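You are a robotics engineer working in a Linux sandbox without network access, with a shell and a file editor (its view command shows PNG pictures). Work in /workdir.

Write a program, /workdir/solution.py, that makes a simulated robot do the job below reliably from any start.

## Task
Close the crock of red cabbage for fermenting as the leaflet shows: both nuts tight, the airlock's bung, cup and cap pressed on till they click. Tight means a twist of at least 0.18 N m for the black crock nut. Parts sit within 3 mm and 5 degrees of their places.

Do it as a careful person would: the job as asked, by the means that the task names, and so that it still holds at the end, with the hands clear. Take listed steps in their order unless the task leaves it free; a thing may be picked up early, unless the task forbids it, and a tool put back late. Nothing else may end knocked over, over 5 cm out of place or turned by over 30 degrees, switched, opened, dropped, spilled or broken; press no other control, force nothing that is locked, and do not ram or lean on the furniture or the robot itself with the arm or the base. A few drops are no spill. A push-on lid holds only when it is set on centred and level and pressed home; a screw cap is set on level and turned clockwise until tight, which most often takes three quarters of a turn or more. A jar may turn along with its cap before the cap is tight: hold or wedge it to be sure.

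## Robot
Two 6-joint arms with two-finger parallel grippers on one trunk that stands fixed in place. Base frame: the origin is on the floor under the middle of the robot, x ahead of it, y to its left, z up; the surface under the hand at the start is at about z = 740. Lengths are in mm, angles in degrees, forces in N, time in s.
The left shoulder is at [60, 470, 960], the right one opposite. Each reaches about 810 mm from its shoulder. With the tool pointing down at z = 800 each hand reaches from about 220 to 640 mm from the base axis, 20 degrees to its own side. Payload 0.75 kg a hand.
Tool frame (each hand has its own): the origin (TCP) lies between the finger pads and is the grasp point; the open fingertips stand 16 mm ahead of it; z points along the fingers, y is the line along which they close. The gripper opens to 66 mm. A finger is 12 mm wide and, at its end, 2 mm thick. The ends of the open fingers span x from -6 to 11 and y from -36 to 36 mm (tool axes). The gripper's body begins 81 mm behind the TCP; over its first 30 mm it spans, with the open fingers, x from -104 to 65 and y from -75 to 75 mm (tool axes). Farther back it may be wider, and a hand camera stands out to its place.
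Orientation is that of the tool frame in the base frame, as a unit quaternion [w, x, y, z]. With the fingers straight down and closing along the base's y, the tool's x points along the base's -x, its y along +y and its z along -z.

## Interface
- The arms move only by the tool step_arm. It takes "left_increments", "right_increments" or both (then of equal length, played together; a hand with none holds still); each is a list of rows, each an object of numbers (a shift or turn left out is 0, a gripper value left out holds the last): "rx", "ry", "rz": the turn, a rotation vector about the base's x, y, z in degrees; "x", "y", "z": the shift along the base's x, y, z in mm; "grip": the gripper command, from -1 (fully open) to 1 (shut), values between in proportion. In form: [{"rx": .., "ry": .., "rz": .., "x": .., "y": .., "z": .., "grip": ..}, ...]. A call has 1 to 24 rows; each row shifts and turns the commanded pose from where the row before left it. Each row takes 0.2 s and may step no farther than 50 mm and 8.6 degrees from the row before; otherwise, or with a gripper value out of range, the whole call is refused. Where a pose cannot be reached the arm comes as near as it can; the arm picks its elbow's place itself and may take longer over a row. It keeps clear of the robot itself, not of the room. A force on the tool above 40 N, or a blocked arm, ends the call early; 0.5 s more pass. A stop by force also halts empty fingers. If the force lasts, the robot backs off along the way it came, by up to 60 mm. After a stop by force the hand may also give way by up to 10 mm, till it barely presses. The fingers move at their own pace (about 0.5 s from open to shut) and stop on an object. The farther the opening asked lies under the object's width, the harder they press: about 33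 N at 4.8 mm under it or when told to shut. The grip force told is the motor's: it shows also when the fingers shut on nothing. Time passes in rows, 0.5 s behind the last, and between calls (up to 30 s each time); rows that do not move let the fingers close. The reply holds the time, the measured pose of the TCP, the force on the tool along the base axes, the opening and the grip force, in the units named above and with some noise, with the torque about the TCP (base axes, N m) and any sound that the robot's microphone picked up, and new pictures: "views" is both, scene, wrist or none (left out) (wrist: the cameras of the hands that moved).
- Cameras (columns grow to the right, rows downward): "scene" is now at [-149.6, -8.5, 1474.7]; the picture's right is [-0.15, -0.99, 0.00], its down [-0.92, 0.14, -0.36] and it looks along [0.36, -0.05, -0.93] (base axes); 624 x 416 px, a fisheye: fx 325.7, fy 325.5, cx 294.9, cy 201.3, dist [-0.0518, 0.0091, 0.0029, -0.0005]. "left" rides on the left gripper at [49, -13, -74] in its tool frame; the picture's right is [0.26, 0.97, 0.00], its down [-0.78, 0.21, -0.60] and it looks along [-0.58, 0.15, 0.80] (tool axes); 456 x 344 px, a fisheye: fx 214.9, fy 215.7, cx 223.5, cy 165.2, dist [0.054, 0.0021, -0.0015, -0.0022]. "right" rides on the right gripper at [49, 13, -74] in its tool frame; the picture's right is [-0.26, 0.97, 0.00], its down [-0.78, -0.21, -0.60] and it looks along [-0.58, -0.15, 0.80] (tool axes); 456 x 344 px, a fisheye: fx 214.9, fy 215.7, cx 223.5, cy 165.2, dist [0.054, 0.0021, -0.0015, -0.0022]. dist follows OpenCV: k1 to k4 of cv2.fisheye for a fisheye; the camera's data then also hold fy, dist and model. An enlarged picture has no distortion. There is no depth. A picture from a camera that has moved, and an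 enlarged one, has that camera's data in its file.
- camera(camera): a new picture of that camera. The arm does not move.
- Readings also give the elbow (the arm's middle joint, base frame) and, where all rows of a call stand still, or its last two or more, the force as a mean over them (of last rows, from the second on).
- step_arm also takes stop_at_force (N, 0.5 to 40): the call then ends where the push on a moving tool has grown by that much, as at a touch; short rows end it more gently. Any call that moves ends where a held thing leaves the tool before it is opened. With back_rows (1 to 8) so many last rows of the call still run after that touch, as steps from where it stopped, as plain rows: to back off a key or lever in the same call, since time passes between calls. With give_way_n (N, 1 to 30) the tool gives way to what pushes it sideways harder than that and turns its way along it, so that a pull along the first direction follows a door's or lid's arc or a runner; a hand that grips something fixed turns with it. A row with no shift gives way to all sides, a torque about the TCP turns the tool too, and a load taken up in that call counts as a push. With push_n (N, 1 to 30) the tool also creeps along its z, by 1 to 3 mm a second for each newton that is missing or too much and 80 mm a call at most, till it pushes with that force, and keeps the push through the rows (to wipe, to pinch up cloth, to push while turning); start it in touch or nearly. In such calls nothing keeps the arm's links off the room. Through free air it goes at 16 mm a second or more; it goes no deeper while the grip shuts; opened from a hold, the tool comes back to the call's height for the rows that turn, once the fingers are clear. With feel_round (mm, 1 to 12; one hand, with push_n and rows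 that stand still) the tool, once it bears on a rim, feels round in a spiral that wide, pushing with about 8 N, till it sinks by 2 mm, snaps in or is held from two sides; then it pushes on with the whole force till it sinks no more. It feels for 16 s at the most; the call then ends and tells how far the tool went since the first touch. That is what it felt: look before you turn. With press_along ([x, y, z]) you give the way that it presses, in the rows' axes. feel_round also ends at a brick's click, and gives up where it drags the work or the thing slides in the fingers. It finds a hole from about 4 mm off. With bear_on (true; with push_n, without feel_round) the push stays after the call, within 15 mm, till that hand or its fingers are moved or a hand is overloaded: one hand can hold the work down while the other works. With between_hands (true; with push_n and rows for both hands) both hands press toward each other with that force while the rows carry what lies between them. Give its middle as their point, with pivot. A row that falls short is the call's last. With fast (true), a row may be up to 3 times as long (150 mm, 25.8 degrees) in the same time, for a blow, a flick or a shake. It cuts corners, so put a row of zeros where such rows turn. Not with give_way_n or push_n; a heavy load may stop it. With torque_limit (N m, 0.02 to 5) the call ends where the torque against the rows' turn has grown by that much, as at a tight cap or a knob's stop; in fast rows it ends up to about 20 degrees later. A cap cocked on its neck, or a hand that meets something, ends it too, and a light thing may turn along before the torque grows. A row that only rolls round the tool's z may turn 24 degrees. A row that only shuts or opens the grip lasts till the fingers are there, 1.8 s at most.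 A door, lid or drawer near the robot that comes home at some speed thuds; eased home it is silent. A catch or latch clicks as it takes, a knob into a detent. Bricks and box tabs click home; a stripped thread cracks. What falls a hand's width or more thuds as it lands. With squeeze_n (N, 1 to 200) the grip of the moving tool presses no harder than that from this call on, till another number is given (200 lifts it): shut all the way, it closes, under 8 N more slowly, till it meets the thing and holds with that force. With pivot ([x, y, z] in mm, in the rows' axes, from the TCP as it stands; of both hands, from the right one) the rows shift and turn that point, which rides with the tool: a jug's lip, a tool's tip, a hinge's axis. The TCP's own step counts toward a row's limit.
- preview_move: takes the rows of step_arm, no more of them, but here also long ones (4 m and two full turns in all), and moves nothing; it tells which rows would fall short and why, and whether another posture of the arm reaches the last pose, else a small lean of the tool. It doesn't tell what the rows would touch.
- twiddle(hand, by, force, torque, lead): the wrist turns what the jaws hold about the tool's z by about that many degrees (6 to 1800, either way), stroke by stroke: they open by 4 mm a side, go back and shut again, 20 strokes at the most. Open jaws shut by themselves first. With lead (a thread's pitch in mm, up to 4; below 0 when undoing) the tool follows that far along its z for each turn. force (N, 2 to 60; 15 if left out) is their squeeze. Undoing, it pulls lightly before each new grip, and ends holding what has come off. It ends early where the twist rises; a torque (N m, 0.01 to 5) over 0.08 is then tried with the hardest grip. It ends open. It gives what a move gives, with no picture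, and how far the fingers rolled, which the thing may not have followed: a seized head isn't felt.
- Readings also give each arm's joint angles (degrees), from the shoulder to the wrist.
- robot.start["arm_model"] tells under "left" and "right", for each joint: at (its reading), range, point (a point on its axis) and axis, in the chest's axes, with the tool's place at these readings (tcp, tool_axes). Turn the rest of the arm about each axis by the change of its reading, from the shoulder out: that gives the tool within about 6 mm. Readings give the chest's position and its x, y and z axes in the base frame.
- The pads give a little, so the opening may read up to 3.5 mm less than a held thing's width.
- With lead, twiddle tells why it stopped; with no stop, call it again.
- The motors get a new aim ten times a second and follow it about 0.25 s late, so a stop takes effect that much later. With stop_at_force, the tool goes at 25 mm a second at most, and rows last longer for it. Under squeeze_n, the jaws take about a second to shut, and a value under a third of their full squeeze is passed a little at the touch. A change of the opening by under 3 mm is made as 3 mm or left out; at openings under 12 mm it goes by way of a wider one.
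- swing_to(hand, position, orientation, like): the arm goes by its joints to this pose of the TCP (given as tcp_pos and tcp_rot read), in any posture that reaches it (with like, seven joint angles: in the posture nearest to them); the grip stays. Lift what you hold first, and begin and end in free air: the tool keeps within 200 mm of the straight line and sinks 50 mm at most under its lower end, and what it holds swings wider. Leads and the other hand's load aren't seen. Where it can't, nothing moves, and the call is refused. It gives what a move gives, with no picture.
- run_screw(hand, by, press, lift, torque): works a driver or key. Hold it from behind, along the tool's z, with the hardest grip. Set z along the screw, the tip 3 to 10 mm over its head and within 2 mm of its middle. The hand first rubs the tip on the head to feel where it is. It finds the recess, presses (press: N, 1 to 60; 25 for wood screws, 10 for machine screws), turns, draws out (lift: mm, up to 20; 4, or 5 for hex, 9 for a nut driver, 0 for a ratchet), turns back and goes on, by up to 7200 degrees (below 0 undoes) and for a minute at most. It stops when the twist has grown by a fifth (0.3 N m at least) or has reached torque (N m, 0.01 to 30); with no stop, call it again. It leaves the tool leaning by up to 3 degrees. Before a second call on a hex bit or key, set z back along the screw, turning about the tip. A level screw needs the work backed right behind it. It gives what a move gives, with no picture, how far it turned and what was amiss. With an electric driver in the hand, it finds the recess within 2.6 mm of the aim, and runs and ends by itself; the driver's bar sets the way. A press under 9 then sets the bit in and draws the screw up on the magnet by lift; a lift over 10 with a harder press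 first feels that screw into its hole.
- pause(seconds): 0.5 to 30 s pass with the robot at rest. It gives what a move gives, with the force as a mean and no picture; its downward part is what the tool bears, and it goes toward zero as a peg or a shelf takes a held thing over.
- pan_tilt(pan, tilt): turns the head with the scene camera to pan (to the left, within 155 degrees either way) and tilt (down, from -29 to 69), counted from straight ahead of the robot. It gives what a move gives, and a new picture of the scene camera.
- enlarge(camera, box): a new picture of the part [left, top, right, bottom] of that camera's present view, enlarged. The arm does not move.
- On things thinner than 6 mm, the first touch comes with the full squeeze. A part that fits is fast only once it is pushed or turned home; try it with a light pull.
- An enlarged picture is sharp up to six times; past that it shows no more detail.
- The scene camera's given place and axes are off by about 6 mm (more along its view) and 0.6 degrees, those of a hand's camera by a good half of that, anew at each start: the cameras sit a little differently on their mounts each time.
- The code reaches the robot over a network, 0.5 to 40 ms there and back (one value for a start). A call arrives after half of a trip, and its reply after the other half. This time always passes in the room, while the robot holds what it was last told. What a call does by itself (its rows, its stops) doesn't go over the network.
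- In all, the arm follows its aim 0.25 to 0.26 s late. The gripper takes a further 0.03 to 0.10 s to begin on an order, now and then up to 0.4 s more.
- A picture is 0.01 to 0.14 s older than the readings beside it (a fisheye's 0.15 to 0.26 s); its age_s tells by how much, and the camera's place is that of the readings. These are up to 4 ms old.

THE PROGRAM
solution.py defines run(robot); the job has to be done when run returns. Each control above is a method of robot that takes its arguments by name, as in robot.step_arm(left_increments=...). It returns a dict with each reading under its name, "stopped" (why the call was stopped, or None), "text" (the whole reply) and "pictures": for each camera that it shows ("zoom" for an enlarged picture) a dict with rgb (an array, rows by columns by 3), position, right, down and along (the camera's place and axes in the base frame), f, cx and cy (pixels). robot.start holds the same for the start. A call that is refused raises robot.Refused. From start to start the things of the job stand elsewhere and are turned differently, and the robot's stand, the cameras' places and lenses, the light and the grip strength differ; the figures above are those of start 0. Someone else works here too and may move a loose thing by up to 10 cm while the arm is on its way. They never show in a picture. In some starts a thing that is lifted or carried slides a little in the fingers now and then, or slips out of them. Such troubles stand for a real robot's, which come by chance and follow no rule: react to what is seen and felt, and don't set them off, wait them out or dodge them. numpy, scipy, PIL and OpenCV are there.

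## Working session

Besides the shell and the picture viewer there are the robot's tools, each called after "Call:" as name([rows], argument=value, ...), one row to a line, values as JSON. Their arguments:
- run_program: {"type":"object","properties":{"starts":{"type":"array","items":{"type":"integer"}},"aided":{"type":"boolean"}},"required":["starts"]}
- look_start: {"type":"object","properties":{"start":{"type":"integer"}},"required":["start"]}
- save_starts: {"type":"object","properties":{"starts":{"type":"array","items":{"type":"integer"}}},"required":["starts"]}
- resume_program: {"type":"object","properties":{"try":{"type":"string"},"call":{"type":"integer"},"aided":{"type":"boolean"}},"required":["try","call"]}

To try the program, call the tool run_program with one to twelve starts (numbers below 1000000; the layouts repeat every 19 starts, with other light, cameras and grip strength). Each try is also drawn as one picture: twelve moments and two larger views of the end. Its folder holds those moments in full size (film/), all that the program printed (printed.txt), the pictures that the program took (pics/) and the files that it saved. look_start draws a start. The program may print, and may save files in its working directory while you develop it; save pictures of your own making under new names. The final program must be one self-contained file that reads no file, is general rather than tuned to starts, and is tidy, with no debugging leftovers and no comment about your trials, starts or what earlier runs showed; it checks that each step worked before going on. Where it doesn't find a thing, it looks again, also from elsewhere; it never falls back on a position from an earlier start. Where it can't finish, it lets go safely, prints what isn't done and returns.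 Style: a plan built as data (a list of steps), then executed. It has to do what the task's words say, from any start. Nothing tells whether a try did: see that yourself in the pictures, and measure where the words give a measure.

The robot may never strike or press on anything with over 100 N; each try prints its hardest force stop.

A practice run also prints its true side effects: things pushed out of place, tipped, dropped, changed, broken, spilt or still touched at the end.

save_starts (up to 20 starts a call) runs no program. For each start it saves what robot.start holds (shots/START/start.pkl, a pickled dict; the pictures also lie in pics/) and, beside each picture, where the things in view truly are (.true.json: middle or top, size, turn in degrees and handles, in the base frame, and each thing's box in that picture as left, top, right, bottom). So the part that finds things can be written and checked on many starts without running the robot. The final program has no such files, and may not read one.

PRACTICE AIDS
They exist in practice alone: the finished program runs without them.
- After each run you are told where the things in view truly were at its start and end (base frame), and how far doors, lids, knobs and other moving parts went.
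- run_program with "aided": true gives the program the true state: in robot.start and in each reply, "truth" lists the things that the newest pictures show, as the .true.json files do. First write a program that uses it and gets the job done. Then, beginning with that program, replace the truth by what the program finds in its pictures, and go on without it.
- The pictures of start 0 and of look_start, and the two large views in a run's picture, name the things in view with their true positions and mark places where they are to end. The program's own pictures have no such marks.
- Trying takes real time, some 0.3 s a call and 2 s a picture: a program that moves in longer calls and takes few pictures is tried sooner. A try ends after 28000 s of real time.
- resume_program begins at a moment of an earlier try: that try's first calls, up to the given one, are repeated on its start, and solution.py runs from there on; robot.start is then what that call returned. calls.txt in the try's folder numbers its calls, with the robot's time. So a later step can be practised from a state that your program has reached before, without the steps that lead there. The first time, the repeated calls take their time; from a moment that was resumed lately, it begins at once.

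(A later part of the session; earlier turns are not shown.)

```bash
cd /workdir && cat parts/c_vision.py parts/d_belief.py
```

```text
# ---------------------------------------------------------------- Fitting shapes to pictures

def features(rgb):
    total = rgb.sum(-1) + 30
    return np.stack([np.log(total), (rgb[..., 0] - rgb[..., 1]) / total, (rgb[..., 2] - rgb[..., 1]) / total], -1)


def strength(change, look):
    """How much a change of features, from outside to inside, looks like an edge of that material."""
    signed = (change * CONTRAST[look][:, None]).sum(-1)
    return np.where((look == ANY)[:, None], norm(change * [0.9, 2.5, 2.5], axis=-1), np.maximum(signed, 0))


def camera_pose(data):
    axes = np.array([data['right'], data['down'], data['along']]).T
    return pose(Rotation.from_matrix(axes).as_matrix(), data['position'])


def fisheye_pixel(lens, X):
    off = np.arctan2(norm(X[:, :2], axis=1), X[:, 2])[:, None]
    bent = off * (1 + lens['dist'][0] * off ** 2 + lens['dist'][1] * off ** 4)
    return unit(X[:, :2]) * bent * lens['f'] + [lens['cx'], lens['cy']]


class Picture:
    """An enlarged picture; T is the camera's pose as the robot tells it."""

    def __init__(self, data):
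        self.rgb, self.T = np.asarray(data['rgb'], np.float32), camera_pose(data)
        self.f, self.c = data['f'], np.array([data['cx'], data['cy']]) - 0.5
        self.size, self.slopes = np.array(self.rgb.shape[1::-1]), {}

    def slope(self, blur):
        if blur not in self.slopes:
            F = cv2.GaussianBlur(features(cv2.GaussianBlur(self.rgb, (0, 0), 0.8)), (0, 0), blur)
            self.slopes[blur] = [2.5 * blur * np.gradient(F, axis=k) for k in (1, 0)]
        return self.slopes[blur]

    def pixel(self, X):
        return X[..., :2] / np.maximum(X[..., 2:], 1e-3) * self.f + self.c

    def shows(self, uv):
        return ((uv > 3) & (uv < self.size - 4)).all(-1)

    def sample(self, uv, image=None):
        uv = np.clip(uv, -9, 9999).astype(np.float32)
        return cv2.remap(self.rgb if image is None else image, uv[..., 0], uv[..., 1], cv2.INTER_LINEAR,
                         borderMode=cv2.BORDER_REPLICATE)


class Outline:
    """The edge points of a shape that a picture should show; `where` is the shape's pose in the camera."""

    def __init__(self, pic, shape, where, others):
        eye = inv(where)[:3, 3]
        step = np.clip(7 * norm(eye) / pic.f, 0.8, 12)
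        found = [e for body in shape if body.look is not None for e in body.edges(eye, step)]
        X, T, N = [np.concatenate([e[i] for e in found] + [np.zeros((0, 3))]) for i in range(3)]
        look = np.concatenate([np.full(len(e[0]), e[3]) for e in found] + [np.zeros(0, int)])
        out = unit(np.cross(T, eye - X))
        out *= np.sign((out * N).sum(1, keepdims=True) + 1e-9)
        P = carry(where, X)
        keep = (P[:, 2] > 15) & pic.shows(pic.pixel(P))
        for body in shape:
            keep[keep] = ~body.hides((X + 0.12 * out)[keep], eye)
        for other, at in others:
            back = inv(at)
            for body in other:
                keep[keep] = ~body.hides(carry(back @ where, (X + 0.3 * out)[keep]), back[:3, 3])
        beyond = (X + 0.7 * out + 300 * unit(X + 0.7 * out - eye))[keep]
        inner = np.any([body.hides(beyond, eye) for body in shape], 0)
        self.pic, self.X, self.uv = pic, X[keep], pic.pixel(P[keep])
        self.look, self.worth = np.where(inner, ANY, look[keep]), np.where(inner | (look[keep] == ANY), 0.3, 1)
        self.t = unit(pic.pixel(carry(where, (X + 0.05 * T)[keep])) - self.uv)
        self.n = self.t[:, ::-1] * [1, -1]
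        self.n *= np.sign(((pic.pixel(carry(where, (X + 0.05 * out)[keep])) - self.uv) * self.n).sum(1, keepdims=True))

    def moved(self, where):
        """How far each point moves across its edge (pixels) when the shape stands at `where`."""
        return ((self.pic.pixel(carry(where, self.X)) - self.uv) * self.n).sum(1)

    def rates(self, where):
        return np.array([self.moved(where @ nudge(d)) - self.moved(where) for d in np.eye(6) * 0.01]).T / 0.01

    def score(self, where, nudges, blur):
        """For each of many nudges, how well the edge points would lie on edges."""
        k = np.linspace(0, len(self.X) - 1, min(110, len(self.X))).astype(int)
        R = where[:3, :3] @ Rotation.from_rotvec(nudges[:, 3:], degrees=True).as_matrix()
        uv = self.pic.pixel(self.X[k] @ R.swapaxes(1, 2) + carry(where, nudges[:, :3])[:, None]).swapaxes(0, 1)
        gx, gy = [self.pic.sample(uv, g) for g in self.pic.slope(blur)]
        power = strength(-gx * self.n[k, :1, None] - gy * self.n[k, 1:, None], self.look[k])
        return np.average(np.where(self.pic.shows(uv), power / (power + 0.3), 0.15), 0, self.worth[k])

    def search(self, reach):
        """Finds, across each edge point, up to three likely edges within `reach` pixels."""
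        s = np.arange(-reach - 3, reach + 4)
        line = self.uv[:, None] + s[:, None] * self.n[:, None]
        rgb = sum(self.pic.sample(line + k * self.t[:, None]) for k in (-2, -0.7, 0.7, 2)) / 4
        F = features(rgb)
        power = strength(F[:, :-4] + F[:, 1:-3] - F[:, 3:-1] - F[:, 4:], self.look) / 2
        sharp = norm(rgb[:, :-4] + 2 * rgb[:, 1:-3] - 2 * rgb[:, 3:-1] - rgb[:, 4:], axis=-1)
        sharp = np.where((self.look == STONE)[:, None], 400 * power, sharp)
        a, b, c = sharp[:, :-2], sharp[:, 1:-1], sharp[:, 2:]
        power = np.where((b > a) & (b >= c) & (b > 12), power[:, 1:-1], 0)
        best = np.argsort(-power, 1)[:, :3]
        rows = np.arange(len(best))[:, None]
        self.offset = (s[3:-3] + (a - c) / np.minimum(2 * (a - 2 * b + c), -1e-6))[rows, best]
        self.trust = np.clip((power[rows, best] - 0.04) / 0.2, 0, 1)

    def match(self, where, slack):
        """The misses (pixels) to the likeliest edges, and their weights."""
        miss = self.offset - self.moved(where)[:, None]
        weight = self.trust / (1 + (miss / slack) ** 2) ** 2
        rows, best = np.arange(len(miss)), weight.argmax(1)
        return miss[rows, best], weight[rows, best]


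Fit = namedtuple('Fit', 'quality nudge info outline')
NO_FIT = Fit(0., np.zeros(6), np.zeros((6, 6)), None)
FEWEST_POINTS = 14


def rough_fit(outline, where, S):
    """A random search, ever finer, for the nudge within the covariance S that puts the outline on edges."""
    A = outline.rates(where)
    spread = np.sqrt(((A @ S) * A).sum(1).max())
    size = np.ptp(outline.uv, axis=0).max()
    draw, root = np.random.default_rng(0), np.linalg.cholesky(S)
    seeds, scale, count = np.zeros((1, 6)), 1.3, int(np.clip(spread ** 2 * 8, 300, 3000))
    while spread * scale > 2:
        blur = float(np.clip(np.round(min(spread * scale / 3, size / 12)), 1.5, 7))
        tried = np.r_[seeds, np.repeat(seeds, count, 0) + draw.normal(size=(len(seeds) * count, 6)) * scale]
        score = outline.score(where, tried @ root.T, blur) - 0.002 * (tried ** 2).sum(1)
        seeds, scale, count = tried[np.argsort(-score)[:8]], scale * 0.4, 45
    return root @ seeds[0]


def fit_shape(pic, shape, where, S, others=()):
    """Fits a shape whose pose in the camera is `where`, with covariance S. The quality runs from 0 to 1."""
    outline = Outline(pic, shape, where, others)
    if len(outline.X) < FEWEST_POINTS:
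        return NO_FIT
    y, prior = rough_fit(outline, where, S), inv(S)
    for reach, slacks in ((9, (5, 3.5, 2.5)), (5, (2.5, 1.8, 1.5, 1.5))):
        outline = Outline(pic, shape, where @ nudge(y), others)
        if len(outline.X) < FEWEST_POINTS:
            return NO_FIT
        outline.search(reach)
        A = outline.rates(where @ nudge(y))
        for slack in slacks:
            miss, weight = outline.match(where @ nudge(y), slack)
            info = A.T @ (A * weight[:, None])
            y = y + np.linalg.solve(info + prior, A.T @ (weight * miss) - prior @ y)
    return Fit(weight @ outline.worth / (outline.worth.sum() + 3), y, info, outline)


# ---------------------------------------------------------------- What is believed, and how surely

class Belief:
    """The joint covariance of all frames' errors. Each frame takes up its own corrections."""

    def __init__(self):
        self.P, self.frames = np.zeros((0, 0)), []

    def enter(self, frame, sigma):
        frame.belief, frame.index = self, len(self.P) + np.arange(len(sigma))
        self.P = np.pad(self.P, (0, len(sigma)))
        self.P[frame.index, frame.index] = np.square(sigma)
        self.frames.append(frame)

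    def fade(self, index, kept, added):
        self.P[index] *= kept
        self.P[:, index] *= kept
        self.P[np.ix_(index, index)] += added

    def correct(self, H, S, y, info):
        """Takes in that H x, of covariance S, is best put at y, given news of the weight `info`."""
        cross = self.P @ H.T
        step = cross @ np.linalg.solve(S, y)
        self.P -= cross @ info @ np.linalg.solve(np.eye(6) + S @ info, cross.T)
        self.P = (self.P + self.P.T) / 2
        for frame in self.frames:
            frame.absorb(step[frame.index])


class Frame:
    """A pose on a parent frame, or in the room."""

    def __init__(self, belief, local, sigma, parent=None):
        self.local, self.parent = local, parent
        belief.enter(self, sigma)

    @property
    def T(self):
        return self.local if self.parent is None else self.parent.T @ self.local

    def absorb(self, step):
        self.local = self.local @ nudge(step)

    def jacobian(self):
        J = np.zeros((6, len(self.belief.P)))
        J[:, self.index] = np.eye(6)
        return J if self.parent is None else J + passed_on(self.local) @ self.parent.jacobian()

    def seen_from(self, other):
        """This frame's pose in the other, and how that hangs on the errors."""
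        if other is None:
            return self.T, self.jacobian()
        local = inv(other.T) @ self.T
        return local, self.jacobian() - passed_on(local) @ other.jacobian()

    def attach(self, parent):
        self.local, J = self.seen_from(parent)
        self.parent, P = parent, self.belief.P
        P[self.index] = J @ P
        P[:, self.index] = P @ J.T

    def spin(self, yaw):
        """Turns the frame about its own z axis, along with its errors."""
        self.local, P = self.local @ turn('z', yaw), self.belief.P
        P[self.index] = passed_on(turn('z', yaw)) @ P[self.index]
        P[:, self.index] = P[:, self.index] @ passed_on(turn('z', yaw)).T

    def doubt(self, sigma):
        """The covariance, in this frame's axes, of shifts and turns with these spreads about the base's axes."""
        R = np.kron(np.eye(2), self.T[:3, :3])
        return R.T @ np.diag(np.square(sigma)) @ R

    def loosen(self, sigma):
        self.belief.fade(self.index, 1, self.doubt(sigma))

    def put(self, local, sigma, parent=None):
        self.local, self.parent = local, parent
        self.belief.fade(self.index, 0, self.doubt(sigma))


class HandFrame:
    """Where a hand truly is, given its readings."""
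    SPREAD = np.r_[1, 1, 1, 3, 3, 4,                # the joints' offsets
                   0, 0.2, 0.3, 1, 1, 0,            # their sag, for each N m
                   [0.004] * 6,                     # the scale of their readings
                   1.5, 1.5, 1.5, 0.2, 0.2, 0.2,    # the place of the shoulder
                   0.8, 0.8, 0.8, 0.2, 0.2, 0.2]    # a rest that changes along the way
    MIDDLE = np.array([0, 30, 70, 0, 60, 0])

    def __init__(self, belief, side, read):
        self.side, self.read, self.load, self.errors = side, read, 0., np.zeros(30)
        belief.enter(self, self.SPREAD)
        self.absorb(0)

    def chain(self, read):
        q = joints(self.side, read)
        terms = np.array([np.ones(6), weight_torques(links(self.side, q), self.load), q - self.MIDDLE])
        at = shift(*shoulder(self.side))
        base = at @ nudge(self.errors[18:24]) @ inv(at)
        return [base @ T for T in links(self.side, q + (terms * self.errors[:18].reshape(3, 6)).sum(0))], terms

    def true(self, read):
        return self.chain(read)[0][-1] @ FLANGE @ nudge(self.errors[24:])

    def reading_for(self, T):
        read = T @ inv(self.T) @ self.read
        for _ in range(3):
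            read = read @ inv(self.true(read)) @ T
        return read

    def absorb(self, step):
        self.errors = self.errors + step
        self.T = self.true(self.read)

    def take_reading(self, read):
        d = difference(self.read, read)
        kept = np.exp(-(norm(d[:3]) + 3 * norm(d[3:])) / 200)
        self.belief.fade(self.index[24:], kept, np.diag((1 - kept ** 2) * self.SPREAD[24:] ** 2))
        self.read = read
        self.absorb(np.r_[np.zeros(24), (kept - 1) * self.errors[24:]])

    def jacobian(self):
        frames, terms = self.chain(self.read)
        by_joint = np.kron(np.eye(2), self.T[:3, :3].T) @ rates(frames, self.T[:3, 3])
        J = np.zeros((6, len(self.belief.P)))
        J[:, self.index] = np.hstack([by_joint * t for t in terms]
                                     + [passed_on(shift(*-shoulder(self.side)) @ self.T), np.eye(6)])
        return J


class Thing(Frame):
    def __init__(self, belief, name, kind):
        super().__init__(belief, np.eye(4), np.zeros(6))
        self.name, self.kind, self.known = name, kind, False
        step = np.clip(max(np.abs(body.v).max() for body in kind.shape) / 16, 4, 20)
        self.cloud = np.concatenate([body.points(step) for body in kind.shape if body.solid])
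        self.middle = np.array([0, 0, self.cloud[:, 2].max() / 2])
        self.radius = norm(self.cloud - self.middle, axis=1).max()
        self.lying = next((tilt for tilt in kind.rests if tilt % 180), 0)

    @property
    def centre(self):
        return carry(self.T, self.middle)

    @property
    def tilt(self):
        return angle(self.T[:3, 2], (0, 0, 1))

    def resting(self, xy, tilt=0, yaw=0):
        """Its pose on the table, with its middle over xy."""
        T = turn('z', yaw) @ turn('y', tilt) @ shift(*-self.middle)
        low = min(carry(T, self.cloud)[:, 2].min(), carry(T, [0, 0, 0])[2])
        return shift(*xy[:2], TABLE - low) @ T
```

```bash
cd /workdir && cat parts/e_sight.py; cat src/x1.py src/x2.py sub.py mont.py t3.py; ls runs shots | head -80
```

```text
# ---------------------------------------------------------------- Looking

GOOD_FIT = 0.42
COLOUR_SPREAD = np.array([0.35, 0.12, 0.11])


class Sight:
    """Keeps the belief up to date from the three cameras."""

    def __init__(self, robot):
        self.robot, self.belief, self.lenses = robot, Belief(), robot.start['pictures']
        self.hands, self.cameras, self.mounts, self.widths = {}, {}, {}, {}
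        for side in SIDES:
            self.hands[side] = hand = HandFrame(self.belief, side, tool_pose(robot.start, side))
            self.mounts[side] = inv(hand.read) @ camera_pose(self.lenses[side])
            self.cameras[side] = Frame(self.belief, self.mounts[side], (2.5, 2.5, 4.5, 0.3, 0.3, 0.3), hand)
            self.widths[side] = robot.start[side + '_gripper_width']
        self.cameras['scene'] = Frame(self.belief, camera_pose(self.lenses['scene']), (4, 4, 8, 0.5, 0.5, 0.5))
        self.things = {name: Thing(self.belief, name, kind) for label, kind in KINDS.items()
                       for name in (('left nut', 'right nut') if label == 'nut' else (label,))}
        self.table = None

    def known(self, *but):
        return [thing for thing in self.things.values() if thing.known and thing not in but]

    def picture(self, camera, X, margin=6):
        """An enlarged picture round the points X, or None if they are out of view."""
        lens, X = self.lenses[camera], carry(inv(self.cameras[camera].T), X)
        size = np.array(np.shape(lens['rgb'])[1::-1])
        X = X[X[:, 2] > 0.5 * norm(X, axis=1)]
        if not len(X):
            return None
        uv = fisheye_pixel(lens, X)
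        half = np.maximum(np.ptp(uv, axis=0) / 2 + margin, size[0] / 11)
        middle = (uv.min(0) + uv.max(0)) / 2
        low, high = np.maximum(middle - half, 0), np.minimum(middle + half, size)
        if (high - low).min() < 30:
            return None
        pic = Picture(self.robot.enlarge(camera=camera, box=[int(v) for v in (*low, *high)])['pictures']['zoom'])
        if camera in SIDES:
            self.hands[camera].take_reading(pic.T @ inv(self.mounts[camera]))
        return pic

    def in_the_way(self, camera, thing, T):
        """The shapes, with their poses in the camera, that may hide the thing at T."""
        back = inv(self.cameras[camera].T)
        bodies = [(other.kind.shape, back @ other.T, other.middle, other.radius) for other in self.known(thing)]
        for side, hand in self.hands.items():
            bodies.append((fingers(self.widths[side] - 0.5), back @ hand.T, (0, 0, -35), 90))
            if side != camera:
                bodies.append((HAND_BODY, back @ hand.T, (0, 0, -130), 130))
                bodies.append(([FOREARM], back @ hand.chain(hand.read)[0][2], (150, 0, 0), 160))
        at = carry(back @ T, thing.middle)

        def width(X, radius):
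            return np.degrees(np.arcsin(radius / norm(X))) if norm(X) > radius else 180
        return [(shape, where) for shape, where, middle, radius in bodies for X in [carry(where, middle)]
                if angle(X, at) < width(X, radius) + width(at, thing.radius + 15)]

    def blur_of(self, where, size):
        """The covariance of what one picture gets wrong about a shape, however many edge points it has."""
        eye = inv(where)[:3, 3]
        S = np.diag([0.1 ** 2 + (norm(eye) / 3000) ** 2] * 3 + [0.1 ** 2 + (8 / size) ** 2] * 3)
        S[:3, :3] += np.outer(eye, eye) * (0.002 + 0.1 / size) ** 2
        return S

    def observe(self, pic, camera, thing, doubt=None):
        """Fits the thing in the picture, and believes a good fit. With a doubt, it may have moved by that much."""
        where, H = thing.seen_from(self.cameras[camera])
        S = H @ self.belief.P @ H.T + self.blur_of(where, thing.radius)
        others = self.in_the_way(camera, thing, thing.T)
        fit = fit_shape(pic, thing.kind.shape, where, S, others)
        if doubt is not None and fit.quality < 0.8:
            wider = fit_shape(pic, thing.kind.shape, where, S + thing.doubt(doubt), others)
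            if wider.quality > max(fit.quality + 0.08, GOOD_FIT):
                fit, S = wider, S + thing.doubt(doubt)
                thing.loosen(doubt)
        if fit.quality > GOOD_FIT:
            self.belief.correct(H, S, fit.nudge, fit.info)
        return fit

    def look(self, camera, *things, doubt=None, margin=6):
        """One picture of these things; tells of each whether it is where it is believed."""
        X = np.concatenate([carry(thing.T, thing.cloud[::5]) for thing in things])
        pic = self.picture(camera, X, margin)
        return [pic is not None and self.observe(pic, camera, thing, doubt).quality > GOOD_FIT for thing in things]

    def see_fingers(self, side):
        """Learns from the fingertips how the hand's camera sits on its mount."""
        camera, width = self.cameras[side], self.widths[side]
        tips = carry(self.hands[side].T, list(product((-12, 18), (-width / 2 - 14, width / 2 + 14), (-8, 16))))
        pic, where = self.picture(side, tips), inv(camera.local)
        H = np.zeros((6, len(self.belief.P)))
        H[:, camera.index] = -passed_on(where)
        S = H @ self.belief.P @ H.T + np.diag([0.15] * 6) ** 2
        fit = fit_shape(pic, fingers(width), where, S)
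        if fit.quality > GOOD_FIT:
            self.belief.correct(H, S, fit.nudge, fit.info)
        return fit.quality > GOOD_FIT

    def overview(self):
        """A picture of all that the arms reach, and its colours against the table's. It also finds the table."""
        pic = self.picture('scene', list(product((230, 800), (-560, 560), (TABLE,))))
        rgb = cv2.GaussianBlur(pic.rgb, (0, 0), 1)
        green = cv2.morphologyEx(np.uint8(rgb[..., 1] > 1.04 * rgb[..., ::2].max(-1) + 2), cv2.MORPH_OPEN,
                                 np.ones((5, 5)))
        count, labels, stats, _ = cv2.connectedComponentsWithStats(green)
        if count < 2:
            raise Trouble('the table is not in view')
        top = labels == 1 + stats[1:, cv2.CC_STAT_AREA].argmax()
        if self.table is None:
            corners = self.on_plane(pic, cv2.convexHull(np.argwhere(top)[:, ::-1].astype(np.int32))[:, 0], TABLE)
            self.table = cv2.boxPoints(cv2.minAreaRect(corners[:, :2].astype(np.float32)))
        log = np.log(rgb + 12)
        log -= np.median(log[top], 0)
        return pic, np.stack([log.mean(-1), log[..., 0] - log[..., 1], log[..., 2] - log[..., 1]], -1)

    def on_plane(self, pic, uv, z):
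        T = self.cameras['scene'].T
        rays = np.c_[(uv - pic.c) / pic.f, np.ones(len(uv))] @ T[:3, :3].T
        return T[:3, 3] + rays * (z - T[2, 3]) / rays[:, 2:]

    def inside_table(self, xy):
        """How far a point lies inside the table's edge."""
        return cv2.pointPolygonTest(self.table, (float(xy[0]), float(xy[1])), True)

    def spots(self, pic, colours, thing):
        """Up to three places where the overview shows a patch of the thing's colour and size."""
        colour, inner, outer, height = thing.kind.mark
        cell = max(2.5, outer / 16)
        grid = np.stack(np.meshgrid(np.arange(150, 950, cell), np.arange(-750, 750, cell), [TABLE + height]), -1)[:, :, 0]
        alike = np.exp(-0.5 * (((colours - colour) / COLOUR_SPREAD) ** 2).sum(-1)).astype(np.float32)
        camera = self.cameras['scene'].T
        plan = pic.sample(pic.pixel(carry(inv(camera), grid)), alike)
        half = int((1.6 * outer + 4) / cell)
        r = np.hypot(*np.mgrid[-half:half + 1, -half:half + 1]) * cell
        patch = (r >= inner) & (r <= outer)
        round_it = ((r > 1.2 * outer + 2) & (r < 1.6 * outer + 4)) | (r < inner - 18)
        score = cv2.filter2D(plan, -1, patch / patch.sum() - 0.8 * round_it / round_it.sum())
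        peaks = (score == cv2.dilate(score, np.ones((half, half)))) & (score > 0.1)
        twins = [other for other in self.known(thing) if norm((np.array(other.kind.mark[0]) - colour) / COLOUR_SPREAD) < 2]
        found = []
        for value, X in sorted(zip(score[peaks], grid[peaks]), key=lambda peak: -peak[0]):
            behind = self.on_plane(pic, pic.pixel(carry(inv(camera), [X])), TABLE + 1)
            taken = any(body.hides(carry(inv(other.T), behind), carry(inv(other.T), camera[:3, 3]))[0]
                        for other in twins for body in other.kind.shape if body.look is not None)
            if self.inside_table(X) > -20 and not taken and not any(norm(other.centre - X) < 16 for other in twins):
                found.append((value, X))
        return [(value, X) for value, X in found[:3] if value > 0.55 * found[0][0]]

    def find(self, thing, pic, colours):
        """Looks for the thing all over the table, in every way that it may lie."""
        kind, camera, tried = thing.kind, self.cameras['scene'], []
        thing.known = False
        for value, X in self.spots(pic, colours, thing):
            zoom = self.picture('scene', np.r_[circle(8), [[0, 0, 0.7], [0, 0, -0.7]]] * (thing.radius + 12) + X)
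            for tilt in kind.rests if zoom else ():
                lying = 0 < tilt < 180
                for yaw in range(0, 360 if lying else kind.period or 1, 30 if kind.period != 360 else 90):
                    T, leans = thing.resting(X, tilt, yaw), thing.name == 'cup'
                    sigma = np.r_[[4 + thing.radius / 10] * 2, 3 if leans else 0.2, [6 if leans else 0.2] * 2,
                                  14 if lying or kind.period else 0.1]
                    thing.put(T, sigma)
                    where, H = thing.seen_from(camera)
                    S = H @ self.belief.P @ H.T + self.blur_of(where, thing.radius)
                    fit = fit_shape(zoom, kind.shape, where, S, self.in_the_way('scene', thing, T))
                    tried.append((fit.quality + 0.3 * value - 0.03 * (tilt > 0), T, sigma, H, S, fit, zoom))
        if tried:
            _, T, sigma, H, S, fit, zoom = max(tried, key=lambda entry: entry[0])
            if fit.quality > GOOD_FIT:
                thing.put(T, sigma)
                self.belief.correct(H, S, fit.nudge, fit.info)
                thing.known = True
        return thing.known


def tool_pose(reply, side):
    return pose(Rotation.from_quat(np.roll(reply[side + '_tcp_rot'], -1)).as_matrix(), reply[side + '_tcp_pos'])


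def experiment(robot):
    job=Job(robot);job.begin()
    for step in PLAN[:4]: job.carry_out(step)
    job.survey();save(job,0,'end')
def experiment(robot):
    job=Job(robot);arm=job.arms['right'];arm.park();job.arms['left'].park();arm.shut()
    for T in (shift(465,-190,800)@pointing(35,0),shift(530,-112,800)@pointing(37,30)):
        arm.move(shift(z=150)@T);arm.move(T)
        for i in range(16):
            arm.aim_at([joints('right',shift(z=-4)@forward('right',arm.aim))])
            if forward('right',arm.aim)[2,3]<arm.frame.read[2,3]-13: break
        q0=arm.q;T0=arm.frame.read;az=turn('z',q0[0])[:3,:3];print('q0',q0,T0[:3,3])
        def show(tag):
            Fr=np.array(arm.reply['right_force']);d=difference(T0,arm.frame.read);F=links('right',arm.q);J=rates(F,F[3][:3,3])
            print(tag,'d',az.T@d[:3],az.T@d[3:],'F',az.T@Fr,'M',az.T@arm.reply['right_ft_torque'],'lead',arm.aim-arm.q,'tauW',-((np.degrees(J[:3])/1000).T@Fr)[:3],'tauT',arm.torques(np.r_[-Fr,0,0,0])[:3])
        for d in ((0,1.5,.3,0,0),(0,3,.6,0,0),(0,3,.6,0,1),(0,3,.6,0,2),(0,3,.6,0,3),(0,3,.6,0,4),(0,3,.6,0,6),(0,3,.6,0,8),(0,3,1.2,0,8),(0,3,1.8,0,8),(0,3,.6,0,2),(0,3,.6,2,2),(0,3,.6,4,2),(0,3,.6,-2,2),(0,3,.6,-4,2),(0,3,.6,0,2),(1,3,.6,0,2),(-1,3,.6,0,2),(0,0,0,0,0)):
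            arm.aim_at([q0+np.r_[d,0]],3,3);show(d)
        arm.aim=arm.q;arm.rise(150)
def sub(f,*pairs):
    f='/workdir/parts/'+f+'.py' if '/' not in f else f
    s=open(f).read()
    for a,b in pairs:
        assert s.count(a)==1,(f,s.count(a),a); s=s.replace(a,b)
    open(f,'w').write(s)
def cut(f,start,end,new):
    f='/workdir/parts/'+f+'.py' if '/' not in f else f
    s=open(f).read();assert s.count(start)==1,(s.count(start),start);i=s.index(start);j=s.index(end,i+1) if end else len(s)
    open(f,'w').write(s[:i]+new+s[j:])
import sys
from PIL import Image, ImageDraw
def mont(files,cols,out,size=None):
    ims=[Image.open(f).convert('RGB') if isinstance(f,str) else Image.fromarray(f) for f in files]
    if size: ims=[im.resize((size,int(size*im.height/im.width)),Image.LANCZOS) for im in ims]
    w=max(i.width for i in ims);h=max(i.height for i in ims)
    W=Image.new('RGB',(w*cols,h*((len(ims)+cols-1)//cols)))
    for k,im in enumerate(ims):
        W.paste(im,(w*(k%cols),h*(k//cols)))
        if isinstance(files[k],str): ImageDraw.Draw(W).text((w*(k%cols)+3,h*(k//cols)+3),files[k].split('/')[-1][:-4],fill=(255,0,255))
    W.save(out)
if __name__=='__main__':
    mont(sys.argv[4:],int(sys.argv[2]),sys.argv[1],int(sys.argv[3]) or None)
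from dev import *
class Fake: pass
SEATS=[('press',0,55,70),('weight',0,72,55),('gasket',0,103,25),('lid',0,109,40),('left nut',1,119,25),('right nut',-1,119,25),('bung',0,124,30),('cup',0,132,30),('float',0,163,45),('cap',0,186,25)]
def world(s):
    R=Fake();R.start=pickle.load(open(f'shots/{s}/start.pkl','rb'));W=Sight(R)
    TT=truth_things(W,json.load(open(glob.glob(f'shots/{s}/pics/*scene.true.json')[0]))['things'])
    for k,t in TT.items():
        th=W.things[k];th.known=True
        if k=='leaflet': th.put(shift(*t['centre'][:2],740)@turn('z',t['yaw']),[1]*6)
        elif t['tilt']>20: th.put(shift(*t['centre'])@turn('z',t['yaw'])@turn('y',t['tilt'])@shift(*-th.middle),[1]*6)
        else: th.put(shift(*t['centre'][:2],t['foot_top_z'][0])@turn('z',t['yaw']),[1]*6)
    W.table=np.float32([[280,-400],[800,-400],[800,400],[280,400]])
    return W,TT
if __name__=='__main__':
  for s in map(int,sys.argv[1:]):
    W,TT=world(s);out=[];t0=time.time()
    C=W.things['crock'].T
    if C[1,0]<0: C=C@turn('z',180)
    for k,side,z,lift in SEATS:
        th=W.things[k];goal=C@shift(side*STUD,0,z)
        if not th.known: out.append(k+' ?');continue
        o=k[:3]+' '
        for _ in range(3):
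            try: w=Chooser(W,th,goal,lift).best()
            except Trouble: o+='NONE';break
            o+=f"{w.side[0]}{w.cost:.1f}/{np.degrees(np.arcsin(-w.grasp[2,0])):.0f}"
            if w.goal is goal: break
            th.put(w.goal,[1]*6);o+='>'
        out.append(o)
        th.put(goal,[1]*6)
    print(s,round(time.time()-t0),' '.join(out),TT['cup']['tilt'],TT['cup']['yaw'],TT['cup']['centre'])
runs:
002_start0
003_start0
004_start0
005_start0
005_start7
006_start0
006_start7
007_start0
007_start7
008_start0
008_start12
008_start7
009_start0
010_start21
010_start22
010_start23
010_start24
010_start27
010_start28
010_start29
010_start32
010_start33
010_start34
011_start3
012_start3
013_start3
014_start3
015_start3
016_start3

shots:
0
1
10
11
12
13
14
15
16
17
18
2
3
4
5
6
7
8
9
```

View /workdir/start0/pics/000_scene.png

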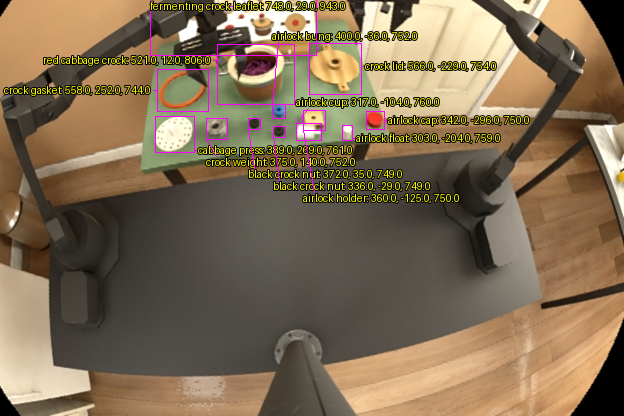

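```bash
cd /workdir && ls pics tmp | head -120; ls runs/011_start3 | head -100; cat runs/011_start3/printed.txt | head -150
```

```text
pics:

tmp:
a.png
b.png
c0.png
c7.png
cal0.pkl
cal7.pkl
gba.pkl
k0left.pkl
k0right.pkl
k7left.pkl
k7right.pkl
o1
o2
views.pkl
calls.txt
film
film.png
log.pkl
pics
printed.txt
solution.py
state_0050_carry_out.pkl
state_0096_lay.pkl
state_0107_carry_out.pkl
state_0156_lay.pkl
state_0175_carry_out.pkl
state_0220_lay.pkl
state_0232_carry_out.pkl
v0026_left.jpg
v0028_left.jpg
v0031_left.jpg
v0033_left.jpg
v0041_right.jpg
v0043_right.jpg
v0046_right.jpg
v0048_right.jpg
v0051_scene.jpg
v0055_left.jpg
v0058_left.jpg
v0062_left.jpg
v0066_left.jpg
v0071_left.jpg
v0072_left.jpg
v0073_scene.jpg
v0074_scene.jpg
v0077_left.jpg
v0078_left.jpg
v0079_scene.jpg
v0080_scene.jpg
v0087_left.jpg
v0088_left.jpg
v0089_scene.jpg
v0090_scene.jpg
v0099_left.jpg
v0100_left.jpg
v0101_scene.jpg
v0102_scene.jpg
v0105_left.jpg
v0107_left.jpg
v0110_scene.jpg
v0114_left.jpg
v0117_left.jpg
v0119_left.jpg
v0124_left.jpg
v0129_left.jpg
v0130_left.jpg
v0131_scene.jpg
v0132_scene.jpg
v0137_left.jpg
v0138_left.jpg
v0139_scene.jpg
v0140_scene.jpg
v0147_left.jpg
v0148_left.jpg
v0149_scene.jpg
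v0150_scene.jpg
v0166_left.jpg
v0167_left.jpg
v0168_scene.jpg
v0169_scene.jpg
v0173_left.jpg
v0175_left.jpg
v0178_scene.jpg
v0182_left.jpg
v0184_left.jpg
v0189_left.jpg
v0197_left.jpg
v0200_left.jpg
v0201_left.jpg
v0202_scene.jpg
v0203_scene.jpg
v0205_left.jpg
v0206_left.jpg
v0207_scene.jpg
v0208_scene.jpg
v0211_left.jpg
v0212_left.jpg
v0213_scene.jpg
v0214_scene.jpg
v0222_left.jpg
v0223_left.jpg
v0224_scene.jpg
v0225_scene.jpg
v0230_left.jpg
v0232_left.jpg
v0235_scene.jpg
   [1 step_arm] left joints allow a turn about the tool's z of: [160.0, -180.0]
   [2 step_arm] right joints allow a turn about the tool's z of: [180.0, -160.0]
>> 3 survey 
   vs truth: crock [2, 3, 0] t0/0; press [3, 6, 0] t0/0; weight [2, 5, 0] t0/0; gasket [4, 5, 0] t0/0; lid [2, 3, 0] t0/0; float [2, 3, 0] t0/0; nut [2, 4, 0] t0/0; nut [2, 3, 0] t0/0; bung [1, 4, 0] t0/0; cup [2, 4, 0] t81/85; cap [1, 3, 1] t0/0
   [21 step_arm] left joints allow a turn about the tool's z of: [160.0, -180.0]
   [23 step_arm] left joints allow a turn about the tool's z of: [160.0, -180.0]
>> 24 calibrate left
   [25 step_arm] left joints allow a turn about the tool's z of: [170.0, -170.0]
   [27 step_arm] left joints allow a turn about the tool's z of: [130.0, -210.0]
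   v0026 left cro:0.29 lid:0.00 gas:0.91(15.9,4.6) pre:0.85(8.6,2.1) cup:0.44(5.7,0.7) hol:0.82(2.8,0.3) wei:0.64(0.7,0.2) cap:0.51(0.2,0.0) flo:0.45(0.4,0.0) bun:0.61(1.1,0.1) lef:0.65(0.7,0.0) rig:0.83(0.5,0.1)
   [29 step_arm] left joints allow a turn about the tool's z of: [220.0, -120.0]
   [30 step_arm] left joints allow a turn about the tool's z of: [220.0, -120.0]
   v0028 left cro:0.65(4.9,0.6) lid:0.56(2.9,0.6) gas:0.61(1.6,0.2) pre:0.00 cup:0.35 hol:0.75(1.4,0.2) wei:0.70(1.2,0.0) cap:0.00 flo:0.46(0.3,0.0) bun:0.67(1.0,0.0) lef:0.76(0.5,0.0) rig:0.88(0.3,0.1)
   [32 step_arm] left joints allow a turn about the tool's z of: [170.0, -170.0]
   v0031 left cro:0.50(3.5,0.3) lid:0.59(0.6,0.1) gas:0.81(0.8,0.1) pre:0.80(0.6,0.1) cup:0.46(6.3,0.1) hol:0.80(0.7,0.0) wei:0.78(0.3,0.1) cap:0.77(1.5,0.1) flo:0.48(0.2,0.0) bun:0.67(0.9,0.0) lef:0.83(0.3,0.1) rig:0.73(0.3,0.1)
   [34 step_arm] left joints allow a turn about the tool's z of: [170.0, -180.0]
   v0033 left cro:0.73(1.5,0.1) lid:0.27 gas:0.85(1.3,0.1) pre:0.80(0.7,0.1) cup:0.00 hol:0.77(0.4,0.0) wei:0.69(0.4,0.1) cap:0.00 flo:0.00 bun:0.66(0.9,0.1) lef:0.77(0.1,0.0) rig:0.89(0.1,0.1)
   vs truth: crock [5, 0, 0] t0/0; press [5, 3, 0] t0/0; weight [4, 2, 0] t0/0; gasket [7, 1, 0] t0/0; lid [4, -1, 0] t0/0; float [4, 0, 0] t0/0; nut [4, 2, 0] t0/0; nut [4, 1, 0] t0/0; bung [4, 1, 0] t0/0; cup [3, 1, 1] t81/85; cap [2, -1, 1] t0/0
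   [35 step_arm] right joints allow a turn about the tool's z of: [180.0, -160.0]
   [37 step_arm] right joints allow a turn about the tool's z of: [180.0, -160.0]
>> 38 calibrate right
   [39 step_arm] right joints allow a turn about the tool's z of: [150.0, -190.0]
   [40 step_arm] right joints allow a turn about the tool's z of: [150.0, -190.0]
   [42 step_arm] right joints allow a turn about the tool's z of: [200.0, -150.0]
   v0041 right cro:0.23 lid:0.73(19.1,3.3) gas:0.00 pre:0.85(4.3,0.4) cup:0.66(4.3,1.1) hol:0.81(1.4,0.3) wei:0.80(0.5,0.0) cap:0.53(1.7,0.1) flo:0.76(0.3,0.1) bun:0.59(0.9,0.0) lef:0.73(0.7,0.1) rig:0.78(0.6,0.1)
   [44 step_arm] right joints allow a turn about the tool's z of: [110.0, -230.0]
   [45 step_arm] right joints allow a turn about the tool's z of: [110.0, -230.0]
   v0043 right cro:0.71(2.7,0.5) lid:0.44(1.5,0.2) gas:0.57(2.1,0.4) pre:0.82(0.8,0.1) cup:0.00 hol:0.81(0.7,0.1) wei:0.74(0.4,0.0) cap:0.00 flo:0.79(0.6,0.1) bun:0.56(0.9,0.0) lef:0.89(0.2,0.1) rig:0.88(0.1,0.0)
   [47 step_arm] right joints allow a turn about the tool's z of: [160.0, -180.0]
   v0046 right cro:0.47(1.2,0.2) lid:0.57(1.1,0.1) gas:0.00 pre:0.75(0.9,0.1) cup:0.56(2.8,0.2) hol:0.66(0.5,0.1) wei:0.77(0.3,0.0) cap:0.81(0.3,0.0) flo:0.53(0.2,0.1) bun:0.64(0.9,0.0) lef:0.86(0.2,0.0) rig:0.88(0.4,0.1)
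   [49 step_arm] right joints allow a turn about the tool's z of: [180.0, -160.0]
   [50 step_arm] right joints allow a turn about the tool's z of: [180.0, -160.0]
   v0048 right cro:0.66(1.5,0.2) lid:0.83(0.7,0.1) gas:0.00 pre:0.00 cup:0.52(2.4,0.2) hol:0.71(0.2,0.0) wei:0.00 cap:0.79(0.7,0.1) flo:0.87(0.1,0.0) bun:0.46(0.8,0.1) lef:0.82(0.2,0.0) rig:0.88(0.1,0.0)
   vs truth: crock [6, 2, 0] t0/0; press [5, 4, 0] t0/0; weight [5, 3, 0] t0/0; gasket [7, 3, 0] t0/0; lid [7, 0, 0] t0/0; float [6, 0, 0] t0/0; nut [5, 2, 0] t0/0; nut [6, 1, 0] t0/0; bung [5, 2, 0] t0/0; cup [6, 0, -1] t81/85; cap [5, -1, 1] t0/0
>> 50 carry_out press
>> 50 survey 
   v0051 scene cro:0.79(0.7,0.1) lid:0.73(0.5,0.0) pre:0.84(0.3,0.0) gas:0.75(0.7,0.0) wei:0.81(0.1,0.0) cap:0.86(1.3,0.0) bun:0.57(2.7,0.1) lef:0.88(1.0,0.1) rig:0.88(0.6,0.1) flo:0.67(1.3,0.1) cup:0.69(4.2,0.2) hol:0.75(0.7,0.0)
   vs truth: crock [6, 2, 0] t0/0; press [5, 4, 0] t0/0; weight [5, 3, 0] t0/0; gasket [7, 4, 0] t0/0; lid [7, 0, 0] t0/0; float [6, 1, 0] t0/0; nut [5, 2, 0] t0/0; nut [6, 1, 0] t0/0; bung [5, 2, 0] t0/0; cup [5, 0, -1] t81/85; cap [5, -1, 1] t0/0
>> 51 pick left press
   [52 step_arm] left joints allow a turn about the tool's z of: [170.0, -180.0]
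   [53 step_arm] left joints allow a turn about the tool's z of: [260.0, -80.0]
   [54 step_arm] left joints allow a turn about the tool's z of: [260.0, -80.0]
   [56 step_arm] left joints allow a turn about the tool's z of: [270.0, -80.0]
   [57 step_arm] left joints allow a turn about the tool's z of: [270.0, -80.0]
   v0055 left pre:0.93(3.4,0.4)
   [59 step_arm] left joints allow a turn about the tool's z of: [270.0, -80.0]
   [60 step_arm] left joints allow a turn about the tool's z of: [270.0, -80.0]
   [61 step_arm] left joints allow a turn about the tool's z of: [270.0, -80.0]
   v0058 left pre:0.92(1.0,0.1)
   [63 step_arm] left joints allow a turn about the tool's z of: [270.0, -80.0]
   [64 step_arm] left joints allow a turn about the tool's z of: [270.0, -80.0]
gripped press 16.8 32.2
   [65 step_arm] left joints allow a turn about the tool's z of: [260.0, -80.0]
   v0062 left pre:0.90(0.8,0.2)
   v0066 left pre:0.90(0.6,0.4)
   vs truth: press [5, 2, 0] t0/0 @[300.0, 315.0, 808.0] [787.0, 830.0]
>> 66 bring left press crock press
   [67 step_arm] left joints allow a turn about the tool's z of: [190.0, -150.0]
   [68 step_arm] left joints allow a turn about the tool's z of: [170.0, -170.0]
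   [69 step_arm] left joints allow a turn about the tool's z of: [170.0, -170.0]
   [70 step_arm] left joints allow a turn about the tool's z of: [170.0, -170.0]
>> 70 check left press crock
   v0071 left pre:0.83(0.2,0.1)
   v0072 left cro:0.73(1.4,0.4)
   v0073 scene pre:0.89(4.9,0.2)
offset [ 0.14  0.58 74.65  0.45  0.1   0.18]
   v0074 scene cro:0.80(3.6,0.1)
   vs truth: crock [6, 2, 0] t0/0 @[475.0, 70.0, 806.0] [740.0, 873.0]; press [5, 2, 1] t0/1 @[476.0, 70.0, 890.0] [868.0, 912.0]
   [75 step_arm] left joints allow a turn about the tool's z of: [170.0, -170.0]
   [76 step_arm] left joints allow a turn about the tool's z of: [170.0, -170.0]
>> 76 check left press crock
   v0077 left pre:0.87(0.2,0.0)
   v0078 left cro:0.73(0.9,0.1)
   v0079 scene pre:0.91(2.9,0.0)
offset [ 0.04 -0.34 64.03 -0.32 -0.44 -0.02]
   v0080 scene cro:0.81(2.9,0.1)
   vs truth: crock [6, 2, 0] t0/0 @[475.0, 70.0, 806.0] [740.0, 873.0]; press [6, 1, 1] t1/1 @[475.0, 70.0, 879.0] [857.0, 901.0]
   [81 step_arm] left joints allow a turn about the tool's z of: [170.0, -170.0]
   [82 step_arm] left joints allow a turn about the tool's z of: [170.0, -170.0]
   [83 step_arm] left joints allow a turn about the tool's z of: [170.0, -170.0]
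   [84 step_arm] left joints allow a turn about the tool's z of: [170.0, -170.0]
   [85 step_arm] left joints allow a turn about the tool's z of: [170.0, -170.0]
   [86 step_arm] left joints allow a turn about the tool's z of: [170.0, -170.0]
>> 86 check left press crock
   v0087 left pre:0.91(0.1,0.1)
   v0088 left cro:0.72(0.3,0.1)
   v0089 scene pre:0.92(2.8,0.1)
offset [ 0.57 -0.82 55.79 -0.3  -0.16  0.11]
   v0090 scene cro:0.79(2.5,0.1)
   vs truth: crock [6, 2, 0] t0/0 @[475.0, 70.0, 806.0] [740.0, 873.0]; press [6, 2, 1] t0/0 @[475.0, 69.0, 871.0] [849.0, 892.0]
   [91 step_arm] left joints allow a turn about the tool's z of: [170.0, -170.0]
   [92 step_arm] left joints allow a turn about the tool's z of: [170.0, -170.0]
   [93 step_arm] left joints allow a turn about the tool's z of: [170.0, -170.0]
   [94 step_arm] left joints allow a turn about the tool's z of: [170.0, -170.0]
   [95 step_arm] left joints allow a turn about the tool's z of: [170.0, -170.0]
   [96 step_arm] left joints allow a turn about the tool's z of: [170.0, -170.0]
   vs truth: crock [6, 2, 0] t0/0 @[475.0, 70.0, 806.0] [740.0, 873.0]; press [7, 1, 1] t0/0 @[474.0, 71.0, 869.0] [847.0, 890.0]
>> 96 lay left press crock press
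   [97 step_arm] left joints allow a turn about the tool's z of: [170.0, -170.0]
  lower 52.7 short 1.7 [-0.44 -0.04  0.   -0.11 -0.13  0.03] [4.9, -4.1, 2.1]
   [98 step_arm] left joints allow a turn about the tool's z of: [170.0, -170.0]
  lower 53.4 short 4.4 [-0.04 -0.65  0.   -0.11 -0.13  0.01] [-4.8, 3.8, 0.4]
>> 98 check left press crock
   v0099 left pre:0.90(0.1,0.0)
   v0100 left cro:0.71(0.6,0.1)
   v0101 scene pre:0.92(1.4,0.1)
offset [ 0.04 -0.36 53.49 -0.24 -0.22 -0.03]
   v0102 scene cro:0.78(2.3,0.1)
   vs truth: crock [6, 2, 0] t0/0 @[475.0, 70.0, 806.0] [740.0, 873.0]; press [6, 2, 2] t0/0 @[475.0, 69.0, 868.0] [847.0, 890.0]
>> 102 let_go left press crock
   [103 step_arm] left joints allow a turn about the tool's z of: [170.0, -170.0]
   [104 step_arm] left joints allow a turn about the tool's z of: [170.0, -170.0]
   [106 step_arm] left joints allow a turn about the tool's z of: [170.0, -170.0]
   v0105 left pre:0.20
laid press [  -1.67    0.19  108.85   -0.57   -0.04 -179.97]
   v0107 left pre:0.17
   vs truth: crock [6, 2, 0] t0/0 @[475.0, 70.0, 806.0] [740.0, 873.0]; press [6, 1, 54] t0/0 @[475.0, 69.0, 816.0] [795.0, 837.0]
>> 107 carry_out weight
>> 107 survey 
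   [108 step_arm] left joints allow a turn about the tool's z of: [170.0, -180.0]
   [109 step_arm] left joints allow a turn about the tool's z of: [170.0, -180.0]
   v0110 scene cro:0.79(0.8,0.1) lid:0.74(1.0,0.0) gas:0.75(1.3,0.0) wei:0.79(0.6,0.0) cap:0.84(1.6,0.0) bun:0.64(2.6,0.1) lef:0.89(0.7,0.1) rig:0.88(0.6,0.1) flo:0.64(1.3,0.1) cup:0.68(4.1,0.2) hol:0.76(0.9,0.0)
   vs truth: crock [6, 2, 0] t0/0; press [6, 1, 54] t0/0; weight [5, 2, 0] t0/0; gasket [6, 3, 0] t0/0; lid [7, 0, 0] t0/0; float [6, 0, 0] t0/0; nut [5, 2, 0] t0/0; nut [6, 1, 0] t0/0; bung [5, 2, 0] t0/0; cup [5, 0, -1] t81/85; cap [5, -1, 1] t0/0
>> 110 pick left weight
   [111 step_arm] left joints allow a turn about the tool's z of: [170.0, -180.0]
   [112 step_arm] left joints allow a turn about the tool's z of: [200.0, -140.0]
   [113 step_arm] left joints allow a turn about the tool's z of: [200.0, -140.0]
   [115 step_arm] left joints allow a turn about the tool's z of: [200.0, -140.0]
   [116 step_arm] left joints allow a turn about the tool's z of: [200.0, -140.0]
   v0114 left wei:0.70(1.3,0.6)
   [118 step_arm] left joints allow a turn about the tool's z of: [200.0, -140.0]
   v0117 left wei:0.74(1.1,0.1)
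   [120 step_arm] left joints allow a turn about the tool's z of: [200.0, -140.0]
   [121 step_arm] left joints allow a turn about the tool's z of: [200.0, -140.0]
   [122 step_arm] left joints allow a turn about the tool's z of: [200.0, -140.0]
gripped weight 53.4 31.5
   [123 step_arm] left joints allow a turn about the tool's z of: [200.0, -140.0]
   v0119 left wei:0.60(0.7,0.4)
   v0124 left wei:0.61(0.5,1.0)
   vs truth: weight [5, 1, 1] t1/0 @[321.0, 198.0, 796.0] [784.0, 809.0]
>> 124 bring left weight press weight
   [125 step_arm] left joints allow a turn about the tool's z of: [180.0, -160.0]
   [126 step_arm] left joints allow a turn about the tool's z of: [180.0, -160.0]
   [127 step_arm] left joints allow a turn about the tool's z of: [180.0, -160.0]
   [128 step_arm] left joints allow a turn about the tool's z of: [180.0, -160.0]
>> 128 check left weight press
   v0129 left wei:0.05
   v0130 left pre:0.17
   v0131 scene wei:0.10
offset [ 0.19  1.94 57.82  0.28  0.28  0.1 ]
```

```bash
cd /workdir && ls runs/002_start0/pics runs/003_start0/pics runs/002_start0 runs/003_start0 | head -70; cat src/e1.py | head -30
```

```text
runs/002_start0:
calls.txt
film
film.png
pics
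printed.txt
solution.py

runs/002_start0/pics:
000_left.json
000_left.png
000_right.json
000_right.png
000_scene.json
000_scene.png
001_scene.json
001_scene.png
002_zoom.json
002_zoom.png
003_zoom.json
003_zoom.png

runs/003_start0:
calls.txt
film
film.png
pics
printed.txt
solution.py

runs/003_start0/pics:
000_left.json
000_left.png
000_right.json
000_right.png
000_scene.json
000_scene.png
002_scene.json
002_scene.png
003_zoom.json
003_zoom.png
004_zoom.json
004_zoom.png
005_zoom.json
005_zoom.png
006_zoom.json
006_zoom.png
007_zoom.json
007_zoom.png
008_zoom.json
008_zoom.png
009_zoom.json
009_zoom.png
010_zoom.json
010_zoom.png
011_zoom.json
011_zoom.png
012_zoom.json
012_zoom.png
013_zoom.json
013_zoom.png
import pickle
def run(robot):
    LOG=[]
    cmd={h:[np.array(robot.start[h+'_tcp_pos']),Rq(robot.start[h+'_tcp_rot'])] for h in('left','right')}
    def log(kind,r,**k):
        LOG.append(dict(kind=kind,cmd={h:list(c) for h,c in cmd.items()},r={a:b for a,b in r.items() if a!='text'},**k))
    def go(h,p,R=None,hold=0,**k):
        p=np.array(p,float);R=cmd[h][1] if R is None else R
        d=p-cmd[h][0];w=Ro.from_matrix(R@cmd[h][1].T).as_rotvec(degrees=True)
        n=max(1,int(np.ceil(max(np.linalg.norm(d)/30,np.linalg.norm(w)/7))))
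        rows=[dict(zip(('x','y','z','rx','ry','rz'),map(float,np.r_[d,w]/n)))]*n+[{'x':0}]*hold
        while rows:
            r=robot.step_arm(**{h+'_increments':rows[:24]},**k); rows=rows[24:]
        cmd[h]=[p,R]; log('move',r,h=h)
        if r['stopped']: print(r['stopped'])
    def zoom(c,b,tag=''): log('zoom',robot.enlarge(camera=c,box=[int(v) for v in b]),cam=c,tag=tag)
    log('start',robot.start)
    park={'left':([300,430,1080],tool(-20,10)),'right':([300,-430,1080],tool(20,10))}
    for h in park: go(h,*park[h])
    log('scene',robot.pan_tilt(pan=0,tilt=50))
    T={t['name']+str(i):t for i,t in enumerate(LOG[-1]['r']['truth'])}
    pic=LOG[-1]['r']['pictures']['scene']
    def px(pic,P):
        v=np.array([pic['right'],pic['down'],pic['along']])@(np.array(P)-pic['position']);th=np.arctan2(np.hypot(v[0],v[1]),v[2]);k=pic['dist']
        return np.array([pic['cx'],pic['cy']])+pic['f']*th*(1+k[0]*th**2+k[1]*th**4)*v[:2]/np.hypot(v[0],v[1])
    zoom('scene',[160,80,430,350],'all')
    for n,t in T.items():
        if 'leaflet' in n or 'size' not in t: continue
        u=px(pic,t['centre']); s=max(30,t['size'][0]*0.22); zoom('scene',[u[0]-s,u[1]-s,u[0]+s,u[1]+s],n)
    rng=np.random.default_rng(1)
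```

```bash
cd /workdir && python3 mont.py tmp/a.png 3 600 runs/002_start0/pics/002_zoom.png runs/002_start0/pics/003_zoom.png runs/003_start0/pics/003_zoom.png; cat runs/002_start0/solution.py | head -20
```

```text
import numpy as np, pickle
from PIL import Image
def run(robot):
    print({k:v for k,v in robot.start.items() if k!='pictures'})
    r=robot.pan_tilt(pan=0,tilt=40)
    print(r['text'])
    print(r.keys())
    for b in ([220,60,380,220],[200,150,400,320]):
        r=robot.enlarge(camera='scene',box=b)
        print(r['text'])
    print({k:v for k,v in r['pictures']['zoom'].items() if k!='rgb'})
```

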